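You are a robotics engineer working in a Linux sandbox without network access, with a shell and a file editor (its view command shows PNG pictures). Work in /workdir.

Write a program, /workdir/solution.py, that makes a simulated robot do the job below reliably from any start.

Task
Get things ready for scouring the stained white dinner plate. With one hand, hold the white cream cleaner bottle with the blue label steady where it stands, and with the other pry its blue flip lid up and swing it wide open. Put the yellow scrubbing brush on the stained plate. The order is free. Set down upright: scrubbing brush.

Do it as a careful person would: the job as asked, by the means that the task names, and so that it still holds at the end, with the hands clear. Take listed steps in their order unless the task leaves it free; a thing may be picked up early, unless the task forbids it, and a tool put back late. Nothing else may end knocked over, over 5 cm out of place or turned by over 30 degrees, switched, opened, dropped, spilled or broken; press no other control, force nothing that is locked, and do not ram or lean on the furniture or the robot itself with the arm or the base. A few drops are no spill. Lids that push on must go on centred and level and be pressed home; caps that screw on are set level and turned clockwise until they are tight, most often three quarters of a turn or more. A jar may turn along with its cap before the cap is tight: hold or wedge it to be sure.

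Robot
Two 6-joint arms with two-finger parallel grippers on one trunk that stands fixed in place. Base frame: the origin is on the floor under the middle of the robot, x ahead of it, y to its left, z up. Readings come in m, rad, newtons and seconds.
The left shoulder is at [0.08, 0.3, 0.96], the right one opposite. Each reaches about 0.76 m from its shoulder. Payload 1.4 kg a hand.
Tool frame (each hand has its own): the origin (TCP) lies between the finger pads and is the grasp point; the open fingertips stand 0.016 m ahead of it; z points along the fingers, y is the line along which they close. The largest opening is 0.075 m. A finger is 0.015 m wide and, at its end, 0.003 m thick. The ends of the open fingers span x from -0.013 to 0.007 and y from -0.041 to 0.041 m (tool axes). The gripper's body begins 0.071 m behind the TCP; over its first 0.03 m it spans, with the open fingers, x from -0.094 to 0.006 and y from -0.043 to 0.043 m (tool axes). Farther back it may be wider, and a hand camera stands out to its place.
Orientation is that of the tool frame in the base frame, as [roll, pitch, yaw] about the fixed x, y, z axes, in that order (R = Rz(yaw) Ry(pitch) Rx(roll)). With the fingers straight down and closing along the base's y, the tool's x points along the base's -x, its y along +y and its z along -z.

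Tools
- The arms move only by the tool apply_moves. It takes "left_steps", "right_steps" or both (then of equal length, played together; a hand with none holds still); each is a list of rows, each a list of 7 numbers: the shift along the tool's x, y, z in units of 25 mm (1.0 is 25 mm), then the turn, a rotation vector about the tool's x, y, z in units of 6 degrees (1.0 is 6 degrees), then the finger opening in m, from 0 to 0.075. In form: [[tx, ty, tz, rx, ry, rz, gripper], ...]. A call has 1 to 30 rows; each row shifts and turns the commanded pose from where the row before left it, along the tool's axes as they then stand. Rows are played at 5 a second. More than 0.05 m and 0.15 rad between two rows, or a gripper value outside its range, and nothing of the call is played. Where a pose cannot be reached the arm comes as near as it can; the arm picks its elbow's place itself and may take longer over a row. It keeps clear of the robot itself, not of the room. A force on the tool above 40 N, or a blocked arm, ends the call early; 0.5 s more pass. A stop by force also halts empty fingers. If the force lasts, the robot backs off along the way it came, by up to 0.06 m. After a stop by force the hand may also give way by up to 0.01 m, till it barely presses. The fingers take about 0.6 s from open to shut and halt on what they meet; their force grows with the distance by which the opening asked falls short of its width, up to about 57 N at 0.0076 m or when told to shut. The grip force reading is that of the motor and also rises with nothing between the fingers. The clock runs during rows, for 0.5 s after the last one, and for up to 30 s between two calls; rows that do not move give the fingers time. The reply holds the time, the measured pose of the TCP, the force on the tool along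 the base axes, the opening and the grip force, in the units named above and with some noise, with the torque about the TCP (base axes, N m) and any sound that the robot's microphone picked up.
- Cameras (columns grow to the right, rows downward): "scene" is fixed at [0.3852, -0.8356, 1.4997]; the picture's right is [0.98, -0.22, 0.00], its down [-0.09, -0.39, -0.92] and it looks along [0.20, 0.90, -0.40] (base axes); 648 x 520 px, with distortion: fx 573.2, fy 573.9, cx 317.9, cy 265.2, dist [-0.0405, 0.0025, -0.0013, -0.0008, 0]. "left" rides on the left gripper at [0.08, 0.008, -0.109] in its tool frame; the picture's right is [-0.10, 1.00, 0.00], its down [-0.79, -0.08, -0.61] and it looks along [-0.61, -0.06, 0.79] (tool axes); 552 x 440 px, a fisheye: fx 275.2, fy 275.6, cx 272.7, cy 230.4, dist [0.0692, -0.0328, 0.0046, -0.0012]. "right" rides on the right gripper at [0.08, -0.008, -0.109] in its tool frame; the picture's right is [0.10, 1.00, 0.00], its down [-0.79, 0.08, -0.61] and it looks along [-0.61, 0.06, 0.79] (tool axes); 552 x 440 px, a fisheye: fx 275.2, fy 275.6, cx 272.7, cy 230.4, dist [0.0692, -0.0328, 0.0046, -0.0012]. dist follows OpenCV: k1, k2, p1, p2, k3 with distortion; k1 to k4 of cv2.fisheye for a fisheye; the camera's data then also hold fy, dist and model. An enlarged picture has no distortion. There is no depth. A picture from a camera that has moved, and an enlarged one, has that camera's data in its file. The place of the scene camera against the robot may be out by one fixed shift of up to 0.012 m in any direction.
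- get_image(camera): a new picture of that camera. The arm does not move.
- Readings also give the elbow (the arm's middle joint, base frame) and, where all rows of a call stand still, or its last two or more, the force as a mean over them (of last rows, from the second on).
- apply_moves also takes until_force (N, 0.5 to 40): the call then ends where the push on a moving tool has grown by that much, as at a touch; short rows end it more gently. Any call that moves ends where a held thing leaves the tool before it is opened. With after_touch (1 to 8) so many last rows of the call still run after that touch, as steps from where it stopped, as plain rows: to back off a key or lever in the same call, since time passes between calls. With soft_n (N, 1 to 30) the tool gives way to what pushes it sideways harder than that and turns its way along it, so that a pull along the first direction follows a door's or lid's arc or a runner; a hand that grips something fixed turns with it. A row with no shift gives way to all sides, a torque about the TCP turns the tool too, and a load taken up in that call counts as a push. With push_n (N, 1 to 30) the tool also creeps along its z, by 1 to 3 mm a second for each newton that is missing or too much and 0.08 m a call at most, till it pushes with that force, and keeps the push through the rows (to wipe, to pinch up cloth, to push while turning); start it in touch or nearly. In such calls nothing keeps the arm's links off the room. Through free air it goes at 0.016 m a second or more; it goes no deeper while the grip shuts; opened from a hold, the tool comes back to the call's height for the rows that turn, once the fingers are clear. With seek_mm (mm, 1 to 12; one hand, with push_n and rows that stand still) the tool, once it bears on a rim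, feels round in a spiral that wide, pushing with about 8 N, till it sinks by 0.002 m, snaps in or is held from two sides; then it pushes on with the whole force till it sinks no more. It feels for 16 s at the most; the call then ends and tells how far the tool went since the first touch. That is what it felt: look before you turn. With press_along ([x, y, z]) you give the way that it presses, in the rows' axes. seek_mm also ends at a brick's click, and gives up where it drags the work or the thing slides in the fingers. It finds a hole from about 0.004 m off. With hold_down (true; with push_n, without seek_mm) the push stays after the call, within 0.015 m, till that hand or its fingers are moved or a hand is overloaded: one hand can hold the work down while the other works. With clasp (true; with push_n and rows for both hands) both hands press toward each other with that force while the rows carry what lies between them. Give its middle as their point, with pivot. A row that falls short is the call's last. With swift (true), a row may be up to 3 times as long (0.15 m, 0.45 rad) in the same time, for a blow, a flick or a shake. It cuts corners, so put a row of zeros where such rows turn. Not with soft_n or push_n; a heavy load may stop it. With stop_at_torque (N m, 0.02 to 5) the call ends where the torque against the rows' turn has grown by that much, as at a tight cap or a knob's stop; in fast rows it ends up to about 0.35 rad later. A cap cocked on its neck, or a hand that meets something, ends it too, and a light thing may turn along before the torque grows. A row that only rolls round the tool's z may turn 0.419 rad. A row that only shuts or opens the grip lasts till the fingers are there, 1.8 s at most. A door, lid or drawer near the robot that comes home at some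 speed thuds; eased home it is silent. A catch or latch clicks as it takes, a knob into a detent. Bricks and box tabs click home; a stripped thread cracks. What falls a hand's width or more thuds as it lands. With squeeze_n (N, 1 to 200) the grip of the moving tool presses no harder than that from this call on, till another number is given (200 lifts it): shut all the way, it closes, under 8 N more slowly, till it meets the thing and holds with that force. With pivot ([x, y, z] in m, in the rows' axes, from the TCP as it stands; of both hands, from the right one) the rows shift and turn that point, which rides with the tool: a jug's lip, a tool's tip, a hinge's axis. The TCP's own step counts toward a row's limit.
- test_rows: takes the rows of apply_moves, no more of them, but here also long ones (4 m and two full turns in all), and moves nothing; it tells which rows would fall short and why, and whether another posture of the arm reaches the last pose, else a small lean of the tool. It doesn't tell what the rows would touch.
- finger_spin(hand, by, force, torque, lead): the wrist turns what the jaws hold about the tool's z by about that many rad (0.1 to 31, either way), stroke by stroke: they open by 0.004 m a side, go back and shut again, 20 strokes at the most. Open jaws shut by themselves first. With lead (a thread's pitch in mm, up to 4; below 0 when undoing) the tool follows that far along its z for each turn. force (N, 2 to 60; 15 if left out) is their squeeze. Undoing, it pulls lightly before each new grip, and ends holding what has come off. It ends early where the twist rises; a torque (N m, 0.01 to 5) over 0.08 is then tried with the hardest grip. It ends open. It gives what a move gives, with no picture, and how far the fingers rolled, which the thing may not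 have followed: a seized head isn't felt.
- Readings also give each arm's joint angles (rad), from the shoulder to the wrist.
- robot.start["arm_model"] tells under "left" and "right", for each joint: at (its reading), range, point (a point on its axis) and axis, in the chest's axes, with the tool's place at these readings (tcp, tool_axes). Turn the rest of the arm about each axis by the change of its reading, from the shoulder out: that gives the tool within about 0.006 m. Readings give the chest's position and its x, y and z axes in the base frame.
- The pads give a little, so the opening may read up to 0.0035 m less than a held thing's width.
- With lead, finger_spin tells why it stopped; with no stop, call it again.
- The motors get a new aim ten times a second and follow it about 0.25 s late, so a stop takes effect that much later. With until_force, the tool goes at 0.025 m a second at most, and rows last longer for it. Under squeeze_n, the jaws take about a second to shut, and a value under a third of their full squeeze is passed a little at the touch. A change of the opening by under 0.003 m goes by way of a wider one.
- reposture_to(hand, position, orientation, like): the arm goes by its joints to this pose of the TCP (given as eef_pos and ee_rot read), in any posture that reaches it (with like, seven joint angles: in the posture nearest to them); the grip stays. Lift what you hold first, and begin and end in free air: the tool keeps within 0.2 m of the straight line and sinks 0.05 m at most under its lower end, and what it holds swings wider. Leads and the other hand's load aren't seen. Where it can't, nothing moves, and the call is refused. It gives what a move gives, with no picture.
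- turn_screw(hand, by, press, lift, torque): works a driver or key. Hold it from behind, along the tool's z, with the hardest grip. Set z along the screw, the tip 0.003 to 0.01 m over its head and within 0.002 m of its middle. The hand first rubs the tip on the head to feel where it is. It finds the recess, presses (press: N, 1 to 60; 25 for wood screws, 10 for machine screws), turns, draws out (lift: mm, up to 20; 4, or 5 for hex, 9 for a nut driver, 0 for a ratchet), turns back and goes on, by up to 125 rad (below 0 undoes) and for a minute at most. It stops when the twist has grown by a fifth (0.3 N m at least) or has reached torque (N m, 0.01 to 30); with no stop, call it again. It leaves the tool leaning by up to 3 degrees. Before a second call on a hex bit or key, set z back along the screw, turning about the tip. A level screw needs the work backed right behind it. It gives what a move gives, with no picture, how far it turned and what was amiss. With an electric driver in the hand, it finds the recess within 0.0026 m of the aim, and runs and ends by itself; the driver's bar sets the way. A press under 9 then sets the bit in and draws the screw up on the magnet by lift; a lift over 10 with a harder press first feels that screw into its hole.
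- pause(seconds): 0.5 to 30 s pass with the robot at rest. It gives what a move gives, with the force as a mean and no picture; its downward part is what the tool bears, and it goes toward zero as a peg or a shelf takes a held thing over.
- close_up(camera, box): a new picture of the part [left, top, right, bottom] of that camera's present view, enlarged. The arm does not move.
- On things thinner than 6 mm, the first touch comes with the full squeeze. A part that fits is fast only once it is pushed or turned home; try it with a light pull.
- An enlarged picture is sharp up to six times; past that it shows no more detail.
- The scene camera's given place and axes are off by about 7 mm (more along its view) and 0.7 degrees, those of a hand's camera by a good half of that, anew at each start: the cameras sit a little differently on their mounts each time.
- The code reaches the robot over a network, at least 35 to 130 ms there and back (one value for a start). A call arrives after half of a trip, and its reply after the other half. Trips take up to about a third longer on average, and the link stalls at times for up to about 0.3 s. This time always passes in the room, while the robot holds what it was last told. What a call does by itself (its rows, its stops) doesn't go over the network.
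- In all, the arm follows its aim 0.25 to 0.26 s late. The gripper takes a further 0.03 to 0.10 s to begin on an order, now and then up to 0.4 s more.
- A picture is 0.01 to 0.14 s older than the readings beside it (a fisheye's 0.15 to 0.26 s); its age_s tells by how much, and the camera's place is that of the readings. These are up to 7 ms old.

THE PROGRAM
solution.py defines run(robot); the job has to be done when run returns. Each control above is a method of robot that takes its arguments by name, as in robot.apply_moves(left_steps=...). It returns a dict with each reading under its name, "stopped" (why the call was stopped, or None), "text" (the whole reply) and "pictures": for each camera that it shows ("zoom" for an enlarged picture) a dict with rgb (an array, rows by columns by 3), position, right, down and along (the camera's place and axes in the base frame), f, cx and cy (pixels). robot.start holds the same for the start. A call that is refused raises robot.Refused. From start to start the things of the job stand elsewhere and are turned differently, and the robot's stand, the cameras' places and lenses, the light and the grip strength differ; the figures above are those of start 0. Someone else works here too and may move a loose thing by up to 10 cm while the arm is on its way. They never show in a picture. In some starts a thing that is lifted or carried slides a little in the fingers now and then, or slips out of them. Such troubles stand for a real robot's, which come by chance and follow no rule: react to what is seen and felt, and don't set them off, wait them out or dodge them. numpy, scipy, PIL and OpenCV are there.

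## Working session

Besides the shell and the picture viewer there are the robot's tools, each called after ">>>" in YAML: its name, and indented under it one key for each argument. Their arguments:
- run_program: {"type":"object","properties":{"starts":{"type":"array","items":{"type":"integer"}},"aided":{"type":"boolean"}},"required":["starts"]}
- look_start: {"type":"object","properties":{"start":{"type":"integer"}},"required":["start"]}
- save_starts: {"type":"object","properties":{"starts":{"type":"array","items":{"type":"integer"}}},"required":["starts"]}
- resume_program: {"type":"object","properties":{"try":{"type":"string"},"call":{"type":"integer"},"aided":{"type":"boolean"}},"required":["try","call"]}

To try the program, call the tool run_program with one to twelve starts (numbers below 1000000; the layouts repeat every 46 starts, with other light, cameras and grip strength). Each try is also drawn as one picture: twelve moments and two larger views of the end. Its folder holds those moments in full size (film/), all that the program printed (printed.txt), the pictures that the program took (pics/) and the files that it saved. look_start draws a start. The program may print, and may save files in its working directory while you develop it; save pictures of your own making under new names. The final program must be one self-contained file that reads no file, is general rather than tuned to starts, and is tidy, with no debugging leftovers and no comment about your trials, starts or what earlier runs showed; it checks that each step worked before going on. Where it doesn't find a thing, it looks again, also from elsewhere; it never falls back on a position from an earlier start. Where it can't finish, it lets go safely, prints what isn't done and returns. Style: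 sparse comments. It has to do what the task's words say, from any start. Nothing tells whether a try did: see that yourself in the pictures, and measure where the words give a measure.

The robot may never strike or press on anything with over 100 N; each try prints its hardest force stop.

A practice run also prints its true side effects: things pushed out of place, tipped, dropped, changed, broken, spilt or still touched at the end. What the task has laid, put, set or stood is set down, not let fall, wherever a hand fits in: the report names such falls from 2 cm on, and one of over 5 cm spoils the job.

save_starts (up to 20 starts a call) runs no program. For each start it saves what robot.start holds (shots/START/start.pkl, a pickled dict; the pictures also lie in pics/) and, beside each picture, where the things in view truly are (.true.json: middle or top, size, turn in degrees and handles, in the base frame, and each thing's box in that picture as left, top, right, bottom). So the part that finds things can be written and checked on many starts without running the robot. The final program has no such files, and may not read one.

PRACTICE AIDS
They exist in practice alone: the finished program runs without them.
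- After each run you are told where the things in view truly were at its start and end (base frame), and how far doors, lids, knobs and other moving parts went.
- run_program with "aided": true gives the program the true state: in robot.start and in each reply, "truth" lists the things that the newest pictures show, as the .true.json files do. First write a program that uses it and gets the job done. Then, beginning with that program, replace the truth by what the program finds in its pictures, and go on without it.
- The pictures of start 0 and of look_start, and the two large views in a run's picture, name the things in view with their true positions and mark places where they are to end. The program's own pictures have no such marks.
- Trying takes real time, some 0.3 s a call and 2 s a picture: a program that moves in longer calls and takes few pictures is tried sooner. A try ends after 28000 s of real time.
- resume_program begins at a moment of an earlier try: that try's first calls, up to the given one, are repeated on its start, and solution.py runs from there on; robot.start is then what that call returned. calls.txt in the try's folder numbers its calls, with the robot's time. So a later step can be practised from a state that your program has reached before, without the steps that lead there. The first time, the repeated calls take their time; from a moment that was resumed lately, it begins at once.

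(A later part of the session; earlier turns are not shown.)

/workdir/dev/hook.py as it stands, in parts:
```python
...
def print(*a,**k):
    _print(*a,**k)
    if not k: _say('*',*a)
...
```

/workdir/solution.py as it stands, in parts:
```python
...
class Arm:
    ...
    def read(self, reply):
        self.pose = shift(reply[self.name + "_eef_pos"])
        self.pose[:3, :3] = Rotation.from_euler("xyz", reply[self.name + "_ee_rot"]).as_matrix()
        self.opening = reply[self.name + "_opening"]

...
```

View /workdir/runs/099_start1551/film.png

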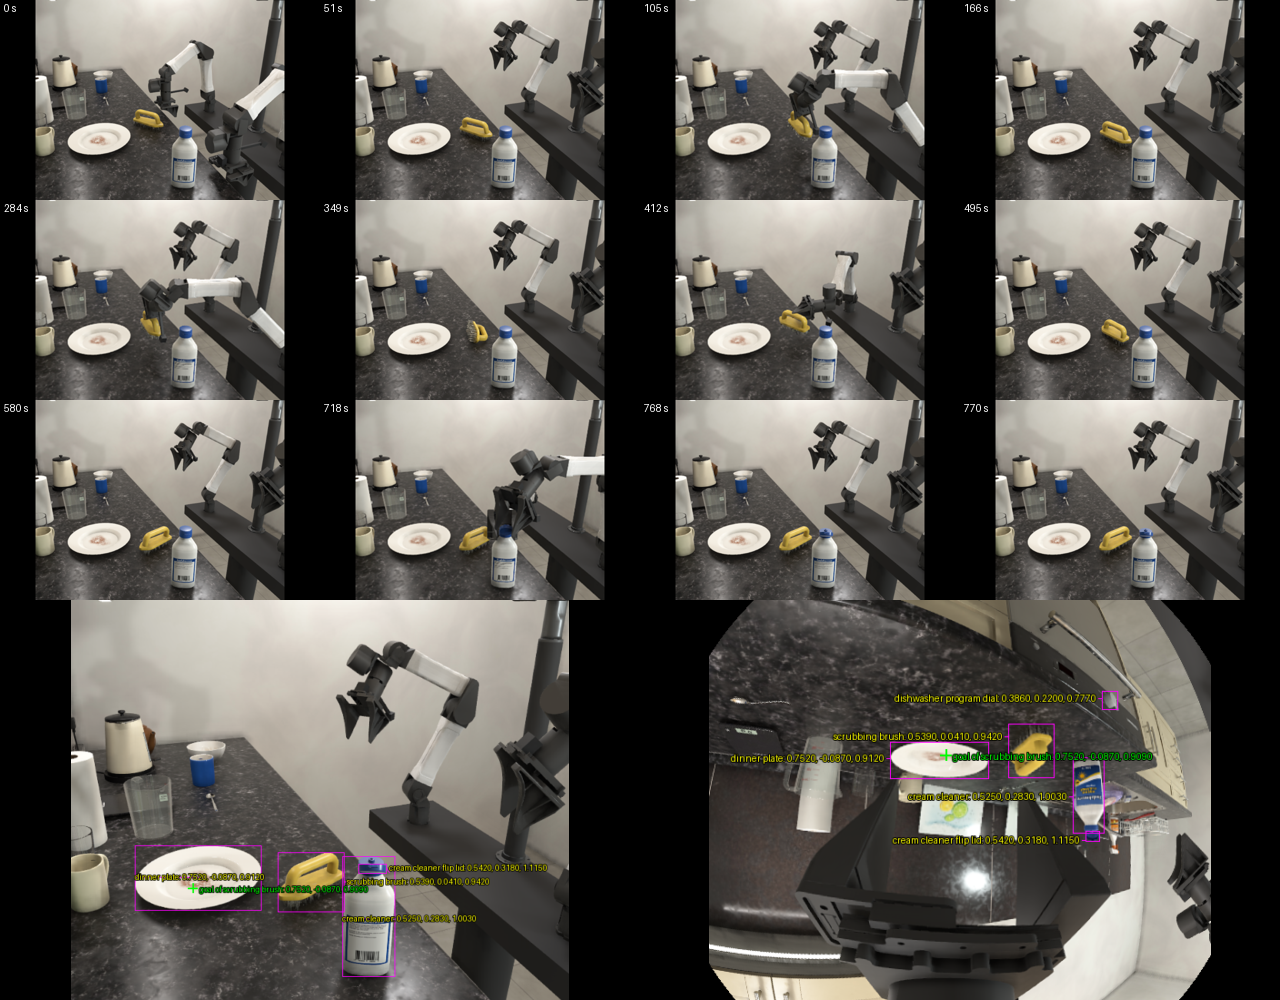

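```bash
cd /workdir; grep -n "^def \|^class \|    def " solution.py | sed -n 1,200p | grep -i "brush\|run\|carry\|place\|pick"; grep -n "squeeze_n" solution.py; awk '/^def run\(/,0' solution.py; grep -n -i "left the tool" runs/099_start1551/calls.txt | cut -c1-200; head -c 600 runs/099_start1551/calls.txt
```

```text
287:    def placed(self, x, vertices):
303:class Brush(Thing):
353:    def placed(self, x, vertices):
471:def trunk(side):
604:def looped(brush, point, leans, opening):
612:def pick_costs(side, brush, grips, obstacles):
618:def plan_carry(brush, grips, spots, extra, obstacles):
646:def counter_spots(brush, origin, turns, roll, obstacles):
656:def plan_placing(brush, plate, origin, obstacles):
667:def plan_centring(brush, plate, obstacles):
683:def plan_righting(brush, origin, obstacles):
871:    def carry(self, *poses):
1058:    def off_centre(self, brush):
1061:    def brush_placed(self):
1065:    def brush_short(self):
1068:    def grasp_brush(self, arm, plan, squeeze=200):
1084:    def place_brush(self):
1107:    def carry_brush(self, arm, grip, spot, height_error):
1121:    def centre_brush(self):
1280:def run(robot):
840:        self.play([[0, 0, 0, 0, 0, 0, opening]] * 3, squeeze_n=squeeze)
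def run(robot):
    job = Job(robot)
    for arm in job.arms.values():
        job.attempt(arm.prepare)
    missing = job.work()
    if missing in (PLATE, BOTTLE):
        print(f"Not done: without the {missing.name} in sight, the job is unfinished or unchecked.")
        return
    if missing or not job.brush_placed():
        print("Not done: the brush does not stand on the plate.")
    if not job.lid_open():
        print("Not done: the bottle's lid is not wide open.")
    if not job.bottle_home():
        print("Not done: the bottle is not back in its place.")
1 4.4 s apply_moves
2 6.8 s apply_moves
3 6.9 s get_image
4 7.1 s close_up
5 8.7 s apply_moves
6 8.8 s close_up
7 10.3 s apply_moves
8 10.4 s close_up
9 14.2 s apply_moves
10 18.6 s apply_moves
11 21.1 s apply_moves
12 21.2 s get_image
13 21.3 s close_up
14 22.9 s apply_moves
15 23.1 s close_up
16 24.5 s apply_moves
17 24.6 s close_up
18 28.5 s apply_moves
19 28.6 s get_image
20 28.9 s close_up
21 29.1 s get_image
22 29.9 s close_up
23 30.3 s get_image
24 30.8 s close_up
25 33.8 s apply_moves
26 37.6 s apply_moves
27 37.8 s close_up
28 40.2 s apply_moves
29 40.4 s close_up
30 40.6 s get_image
```

```bash
cd /workdir; sed -n 1055,1135p solution.py; echo ...; sed -n 1235,1279p solution.py
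```

```text
    # ------------------------------------------------------------ the brush

    def off_centre(self, brush):
        return norm(brush[:2] - self.known[PLATE][:2])

    def brush_placed(self):
        brush = self.known[BRUSH]
        return self.off_centre(brush) < 0.06 and BRUSH.pose(brush)[2, 2] > np.cos(np.radians(15))

    def brush_short(self):
        return self.brush_placed() and self.off_centre(self.known[BRUSH]) > 0.015

    def grasp_brush(self, arm, plan, squeeze=200):
        arm.jaws(plan.opening)
        try:
            seen = self.approach(arm, BRUSH, plan.grip)
        except Trouble:
            quality, x = self.look(BRUSH, arm.camera, arm.pose)
            self.glimpses[BRUSH] = min(quality, BRUSH.sure), x
            raise
        if BRUSH.upright(self.known[BRUSH]):
            arm.exit = 0.02, 0.07
        arm.jaws(0, squeeze)
        arm.wide = max(arm.wide, 0.052)  # opened less, the finger in the loop would drag the brush along
        if not 0.013 < arm.opening < plan.opening - 0.012:
            raise Trouble("the fingers missed the brush")
        return seen

    def place_brush(self):
        """One carry of the brush: onto the plate, or a step toward that."""
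        brush, self.set_down = self.known[BRUSH], False
        if self.origin is None:
            self.origin = brush
        obstacles = {side: self.obstacles(side, BRUSH) for side in self.arms}
        if BRUSH.upright(brush):
            plan = plan_placing(brush, self.known[PLATE], self.origin, obstacles)
        else:
            plan = plan_righting(brush, self.origin, obstacles)
        if plan.cost > 40:
            raise Trouble("the brush or the plate is out of reach")
        arm = self.arms[plan.side]
        seen = self.grasp_brush(arm, plan)
        try:
            self.carry_brush(arm, plan.grip, plan.spot, seen[2] - brush[2])
        finally:
            if arm.opening > 0.012:
                arm.lower()
            held = arm.pose @ inv(plan.grip)
            self.known[BRUSH] = standing(BRUSH, apply(held, BRUSH.middle)[0], azimuth(held[:3, 0]))
        self.set_down = True

    def carry_brush(self, arm, grip, spot, height_error):
        """Brings the held brush over the spot and corrects by what the fixed camera sees."""
        start, drop = shift(LIFT * Z) @ arm.aim, BRUSH.pose(spot) @ grip
        end = BRUSH.pose(spot) @ inv(BRUSH.pose(self.known[BRUSH])) @ start
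        end[:3, 3] = drop[:3, 3] + (height_error + COUNTER + LIFT - spot[2]) * Z
        arm.carry(start, *(between(start, end, share) for share in np.linspace(0, 1, 8)))
        arm.settle(end, free=True)
        drift = self.drift(PLATE) if spot[2] > COUNTER else np.zeros(3)
        x = np.r_[spot[:3] + (arm.pose - drop)[:3, 3], spot[3:]]
        view = self.scene.view(np.eye(4), BRUSH.corners(x), 0.06)
        quality, found = locate(view, BRUSH, [x], 0.05, [0.02, 0.02, 0.02, 5, 5, 6, 0.2])
        miss = spot[:3] + drift - (found if quality > 0.5 else x)[:3]
        arm.settle(shift(miss * [1, 1, 0]) @ arm.aim, free=True)

    def centre_brush(self):
        """Slides the brush off the rim into the middle of a plate that was too far to carry it to."""
        brush = self.known[BRUSH]
        plan = plan_centring(brush, self.known[PLATE], {side: self.obstacles(side, BRUSH) for side in self.arms})
        if plan.cost > 25:
            raise Trouble("the plate's middle is out of reach")
        arm = self.arms[plan.side]
        self.grasp_brush(arm, plan, 16)
        end = BRUSH.pose(plan.spot) @ inv(BRUSH.pose(brush)) @ arm.pose
        end[2, 3] = arm.pose[2, 3]
        arm.slide(end)
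        arm.lower()
        self.known[BRUSH] = plan.spot

    # ------------------------------------------------------------ the bottle
...
            if x[6] < before + 5:
                idle += 1
                self.check_reach(arm, pinch)

    # ------------------------------------------------------------ the whole

    def survey(self):
        """Finds the things anew; gives the first that two searches do not turn up."""
        for thing in (PLATE, BOTTLE, BRUSH):
            if not any(self.attempt(lambda: self.find(thing)) for _ in range(2)):
                return thing
        return None

    def bottle_home(self):
        moved = np.zeros(7) if self.home is None else self.known[BOTTLE] - self.home
        return norm(moved[:2]) < 0.028 and abs(wrap(moved[5])) < 18

    def attempt(self, step):
        """Runs a step and brings both hands back; tells whether it met no trouble."""
        fine = True
        for action in [step] + [lambda arm=arm: self.withdraw(arm) for arm in self.arms.values()] * 2:
            try:
                action()
            except (Trouble, self.scene.robot.Refused, ValueError, cv2.error) as trouble:
                print(trouble)
                fine = False
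        return fine

    def work(self):
        """Takes the steps that are due, looking before each; gives the thing that is missing at the end, if any."""
        goals = ((BRUSH, lambda: self.brush_placed() and self.set_down, self.place_brush, 9),
                 (BRUSH, lambda: not self.brush_short(), self.centre_brush, 2),
                 (BOTTLE, self.lid_open, self.open_lid, 7),
                 (BOTTLE, self.bottle_home, lambda: self.slide_bottle(self.home), 2))
        tries = Counter()
        while (missing := self.survey()) in (None, BRUSH):
            due = [step for thing, done, step, limit in goals
                   if thing is not missing and tries[step] < limit and not done()]
            if not due:
                break
            tries[due[0]] += 1
            self.attempt(due[0])
        return missing
```

```bash
cd /workdir; sed -i 's/self.place_brush, 9),/self.place_brush, 16),/' solution.py; grep -l "self.place_brush, 9)," src/* | xargs -r sed -i 's/self.place_brush, 9),/self.place_brush, 16),/'; diff dev/final_v14.py solution.py; python -c "import ast;ast.parse(open('solution.py').read());print('ok')"; cp solution.py dev/final_v15.py; rm -rf __pycache__
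```

```text
1265c1265
<         goals = ((BRUSH, lambda: self.brush_placed() and self.set_down, self.place_brush, 9),
---
>         goals = ((BRUSH, lambda: self.brush_placed() and self.set_down, self.place_brush, 16),
ok
```

>>> run_program:
  starts: [1556,1557,1558,1559,1560,1561]

```text
start 1556: the program ran to its end; ended at 438 s after 289 calls; force stops 0; side effects: none; picture: runs/100_start1556/film.png
truly, at the start (base frame, m): cream cleaner middle [0.627, 0.216, 1.003], turned 0.0 degrees; cream cleaner flip lid middle [0.627, 0.216, 1.11], turned to -0.0 degrees (shut 0.0, open 150.0); scrubbing brush middle [0.476, 0.078, 0.942], turned -124.0 degrees; dinner plate middle [0.752, 0.024, 0.912], turned 169.0 degrees; dishwasher power button middle [0.445, 0.28, 0.771], slid to -0.0 (shut 0.0, open 0.002); dishwasher program dial middle [0.436, 0.22, 0.777], turned to 0.0 degrees (shut 0.0, open 240.0); dishwasher start button middle [0.445, -0.06, 0.771], slid to -0.0 (shut 0.0, open 0.002); middle cupboard drawer middle [0.656, -0.386, 0.771], slid to 0.0 (shut 0.0, open 0.473)
truly, at the end (base frame, m): cream cleaner middle [0.625, 0.215, 1.003], turned 1.0 degrees; cream cleaner flip lid middle [0.624, 0.254, 1.115], turned to 146.1 degrees (shut 0.0, open 150.0); scrubbing brush middle [0.751, 0.026, 0.948], turned -22.0 degrees; dinner plate middle [0.752, 0.024, 0.912], turned 169.0 degrees; dishwasher program dial middle [0.436, 0.22, 0.777], turned to 0.0 degrees (shut 0.0, open 240.0)
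truly, parts that move: cream cleaner flip lid turns from 0 (shut) to 150 (open) degrees: -0 at the start, -0 to 146.1 on the way, 146.1 at the end; dishwasher power button slides from 0 (shut) to 2 (open) mm: -0 at the start, -0 to -0 on the way, -0 at the end; dishwasher program dial turns from 0 (shut) to 240 (open) degrees: 0 at the start, 0 to 0 on the way, 0 at the end; dishwasher start button slides from 0 (shut) to 2 (open) mm: -0 at the start, -0 to -0 on the way, -0 at the end; middle cupboard drawer slides from 0 (shut) to 473 (open) mm: 0 at the start, 0 to 0 on the way, 0 at the end; pull nozzle slides from 0 (shut) to 4 (open) mm: -0 at the start, -0 to -0 on the way, -0 at the end

start 1557: the program ran to its end; ended at 309 s after 221 calls; force stops 0; side effects: none; picture: runs/100_start1557/film.png
truly, at the start (base frame, m): cream cleaner middle [0.433, 0.152, 1.003], turned 60.0 degrees; cream cleaner flip lid middle [0.433, 0.152, 1.11], turned to -0.0 degrees (shut 0.0, open 150.0); scrubbing brush middle [0.548, -0.142, 0.942], turned -105.0 degrees; dinner plate middle [0.77, -0.187, 0.912], turned -90.0 degrees; dishwasher power button middle [0.395, 0.28, 0.771], slid to -0.0 (shut 0.0, open 0.002); dishwasher program dial middle [0.386, 0.22, 0.777], turned to 0.0 degrees (shut 0.0, open 240.0); dishwasher start button middle [0.395, -0.06, 0.771], slid to -0.0 (shut 0.0, open 0.002); middle cupboard drawer middle [0.606, -0.386, 0.771], slid to 0.0 (shut 0.0, open 0.473); teaspoon middle [0.65, -0.55, 0.907], turned -90.0 degrees
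truly, at the end (base frame, m): cream cleaner middle [0.436, 0.153, 1.003], turned 60.0 degrees; cream cleaner flip lid middle [0.402, 0.173, 1.114], turned to 150.0 degrees (shut 0.0, open 150.0); scrubbing brush middle [0.764, -0.187, 0.948], turned -169.0 degrees; dinner plate middle [0.768, -0.187, 0.912], turned -90.0 degrees; dishwasher program dial middle [0.386, 0.22, 0.777], turned to 0.0 degrees (shut 0.0, open 240.0)
truly, parts that move: cream cleaner flip lid turns from 0 (shut) to 150 (open) degrees: -0 at the start, -0 to 150 on the way, 150 at the end; dishwasher power button slides from 0 (shut) to 2 (open) mm: -0 at the start, -0 to -0 on the way, -0 at the end; dishwasher program dial turns from 0 (shut) to 240 (open) degrees: 0 at the start, 0 to 0 on the way, 0 at the end; dishwasher start button slides from 0 (shut) to 2 (open) mm: -0 at the start, -0 to -0 on the way, -0 at the end; middle cupboard drawer slides from 0 (shut) to 473 (open) mm: 0 at the start, 0 to 0 on the way, 0 at the end
the right hand was stopped: stopped in row 3 (right hand): the held thing left the tool; the commanded pose is now the measured one

start 1558: the program ran to its end; ended at 291 s after 197 calls; force stops 0; side effects: none; picture: runs/100_start1558/film.png
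truly, at the start (base frame, m): cream cleaner middle [0.533, 0.294, 1.003], turned -53.0 degrees; cream cleaner flip lid middle [0.533, 0.294, 1.11], turned to -0.0 degrees (shut 0.0, open 150.0); scrubbing brush middle [0.532, 0.098, 0.942], turned -137.0 degrees; dinner plate middle [0.718, -0.17, 0.912], turned -179.0 degrees; dishwasher power button middle [0.395, 0.18, 0.771], slid to -0.0 (shut 0.0, open 0.002); dishwasher start button middle [0.395, -0.16, 0.771], slid to -0.0 (shut 0.0, open 0.002); dishwasher program dial middle [0.386, 0.12, 0.777], turned to 0.0 degrees (shut 0.0, open 240.0); middle cupboard drawer middle [0.606, -0.486, 0.771], slid to 0.0 (shut 0.0, open 0.473)
truly, at the end (base frame, m): cream cleaner middle [0.534, 0.293, 1.003], turned -55.0 degrees; cream cleaner flip lid middle [0.566, 0.316, 1.116], turned to 143.6 degrees (shut 0.0, open 150.0); scrubbing brush middle [0.721, -0.168, 0.948], turned -169.0 degrees; dinner plate middle [0.718, -0.17, 0.912], turned -179.0 degrees; dishwasher start button middle [0.395, -0.16, 0.771], slid to -0.0 (shut 0.0, open 0.002); dishwasher program dial middle [0.386, 0.12, 0.777], turned to 0.0 degrees (shut 0.0, open 240.0)
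truly, parts that move: cream cleaner flip lid turns from 0 (shut) to 150 (open) degrees: -0 at the start, -0 to 143.6 on the way, 143.6 at the end; dishwasher power button slides from 0 (shut) to 2 (open) mm: -0 at the start, -0 to -0 on the way, -0 at the end; dishwasher start button slides from 0 (shut) to 2 (open) mm: -0 at the start, -0 to -0 on the way, -0 at the end; dishwasher program dial turns from 0 (shut) to 240 (open) degrees: 0 at the start, 0 to 0 on the way, 0 at the end; middle cupboard drawer slides from 0 (shut) to 473 (open) mm: 0 at the start, 0 to 0 on the way, 0 at the end; pull nozzle slides from 0 (shut) to 4 (open) mm: -0 at the start, -0 to -0 on the way, -0 at the end

start 1559: the program ran to its end; ended at 435 s after 310 calls; force stops 0; side effects: none; picture: runs/100_start1559/film.png
truly, at the start (base frame, m): cream cleaner middle [0.603, 0.122, 1.003], turned 45.0 degrees; cream cleaner flip lid middle [0.603, 0.122, 1.11], turned to -0.0 degrees (shut 0.0, open 150.0); scrubbing brush middle [0.612, -0.19, 0.942], turned 96.0 degrees; dinner plate middle [0.81, -0.154, 0.912], turned 90.0 degrees; dishwasher start button middle [0.445, -0.26, 0.771], slid to -0.0 (shut 0.0, open 0.002); dishwasher power button middle [0.445, 0.08, 0.771], slid to -0.0 (shut 0.0, open 0.002); dishwasher program dial middle [0.436, 0.02, 0.777], turned to 0.0 degrees (shut 0.0, open 240.0)
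truly, at the end (base frame, m): cream cleaner middle [0.604, 0.123, 1.003], turned 45.0 degrees; cream cleaner flip lid middle [0.576, 0.151, 1.114], turned to 150.0 degrees (shut 0.0, open 150.0); scrubbing brush middle [0.811, -0.156, 0.948], turned 11.0 degrees; dinner plate middle [0.81, -0.154, 0.912], turned 90.0 degrees; dishwasher start button middle [0.445, -0.26, 0.771], slid to -0.0 (shut 0.0, open 0.002)
truly, parts that move: cream cleaner flip lid turns from 0 (shut) to 150 (open) degrees: -0 at the start, -0 to 150 on the way, 150 at the end; dishwasher start button slides from 0 (shut) to 2 (open) mm: -0 at the start, -0 to -0 on the way, -0 at the end; dishwasher power button slides from 0 (shut) to 2 (open) mm: -0 at the start, -0 to -0 on the way, -0 at the end; dishwasher program dial turns from 0 (shut) to 240 (open) degrees: 0 at the start, 0 to 0 on the way, 0 at the end; pull nozzle slides from 0 (shut) to 4 (open) mm: -0 at the start, -0 to -0 on the way, -0 at the end

start 1560: the program ran to its end; ended at 302 s after 198 calls; force stops 0; side effects: none; picture: runs/100_start1560/film.png
truly, at the start (base frame, m): cream cleaner middle [0.64, -0.118, 1.003], turned -47.0 degrees; cream cleaner flip lid middle [0.64, -0.118, 1.11], turned to -0.0 degrees (shut 0.0, open 150.0); scrubbing brush middle [0.471, -0.336, 0.942], turned 32.0 degrees; dinner plate middle [0.622, -0.609, 0.912], turned -135.0 degrees; dishwasher program dial middle [0.464, -0.223, 0.777], turned to 0.0 degrees (shut 0.0, open 240.0); dishwasher start button middle [0.272, -0.428, 0.771], slid to -0.0 (shut 0.0, open 0.002); dishwasher power button middle [0.512, -0.187, 0.771], slid to -0.0 (shut 0.0, open 0.002)
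truly, at the end (base frame, m): cream cleaner middle [0.642, -0.12, 1.003], turned -50.0 degrees; cream cleaner flip lid middle [0.671, -0.095, 1.115], turned to 144.4 degrees (shut 0.0, open 150.0); scrubbing brush middle [0.623, -0.611, 0.948], turned -28.0 degrees; dinner plate middle [0.624, -0.61, 0.912], turned -135.0 degrees; dishwasher program dial middle [0.464, -0.223, 0.777], turned to 0.0 degrees (shut 0.0, open 240.0)
truly, parts that move: cream cleaner flip lid turns from 0 (shut) to 150 (open) degrees: -0 at the start, -0 to 144.4 on the way, 144.4 at the end; dishwasher program dial turns from 0 (shut) to 240 (open) degrees: 0 at the start, 0 to 0 on the way, 0 at the end; dishwasher start button slides from 0 (shut) to 2 (open) mm: -0 at the start, -0 to -0 on the way, -0 at the end; dishwasher power button slides from 0 (shut) to 2 (open) mm: -0 at the start, -0 to -0 on the way, -0 at the end; pull nozzle slides from 0 (shut) to 4 (open) mm: -0 at the start, -0 to -0 on the way, -0 at the end

start 1561: the program ran to its end; ended at 328 s after 241 calls; force stops 0; side effects: none; picture: runs/100_start1561/film.png
truly, at the start (base frame, m): cream cleaner middle [0.589, 0.181, 1.003], turned 14.0 degrees; cream cleaner flip lid middle [0.589, 0.181, 1.11], turned to -0.0 degrees (shut 0.0, open 150.0); scrubbing brush middle [0.499, -0.225, 0.942], turned 55.0 degrees; dinner plate middle [0.783, -0.22, 0.912], turned -90.0 degrees; dishwasher power button middle [0.445, 0.18, 0.771], slid to -0.0 (shut 0.0, open 0.002); dishwasher start button middle [0.445, -0.16, 0.771], slid to -0.0 (shut 0.0, open 0.002); dishwasher program dial middle [0.436, 0.12, 0.777], turned to 0.0 degrees (shut 0.0, open 240.0); middle cupboard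 drawer middle [0.656, -0.486, 0.771], slid to 0.0 (shut 0.0, open 0.473)
truly, at the end (base frame, m): cream cleaner middle [0.588, 0.18, 1.003], turned 14.0 degrees; cream cleaner flip lid middle [0.579, 0.218, 1.115], turned to 145.0 degrees (shut 0.0, open 150.0); scrubbing brush middle [0.781, -0.217, 0.948], turned 6.0 degrees; dinner plate middle [0.783, -0.22, 0.912], turned -90.0 degrees; dishwasher start button middle [0.445, -0.16, 0.771], slid to -0.0 (shut 0.0, open 0.002)
truly, parts that move: cream cleaner flip lid turns from 0 (shut) to 150 (open) degrees: -0 at the start, -0 to 145 on the way, 145 at the end; dishwasher power button slides from 0 (shut) to 2 (open) mm: -0 at the start, -0 to -0 on the way, -0 at the end; dishwasher start button slides from 0 (shut) to 2 (open) mm: -0 at the start, -0 to -0 on the way, -0 at the end; dishwasher program dial turns from 0 (shut) to 240 (open) degrees: 0 at the start, 0 to 0 on the way, 0 at the end; middle cupboard drawer slides from 0 (shut) to 473 (open) mm: 0 at the start, 0 to 0 on the way, 0 at the end
the right hand does not see the brush where it was
```

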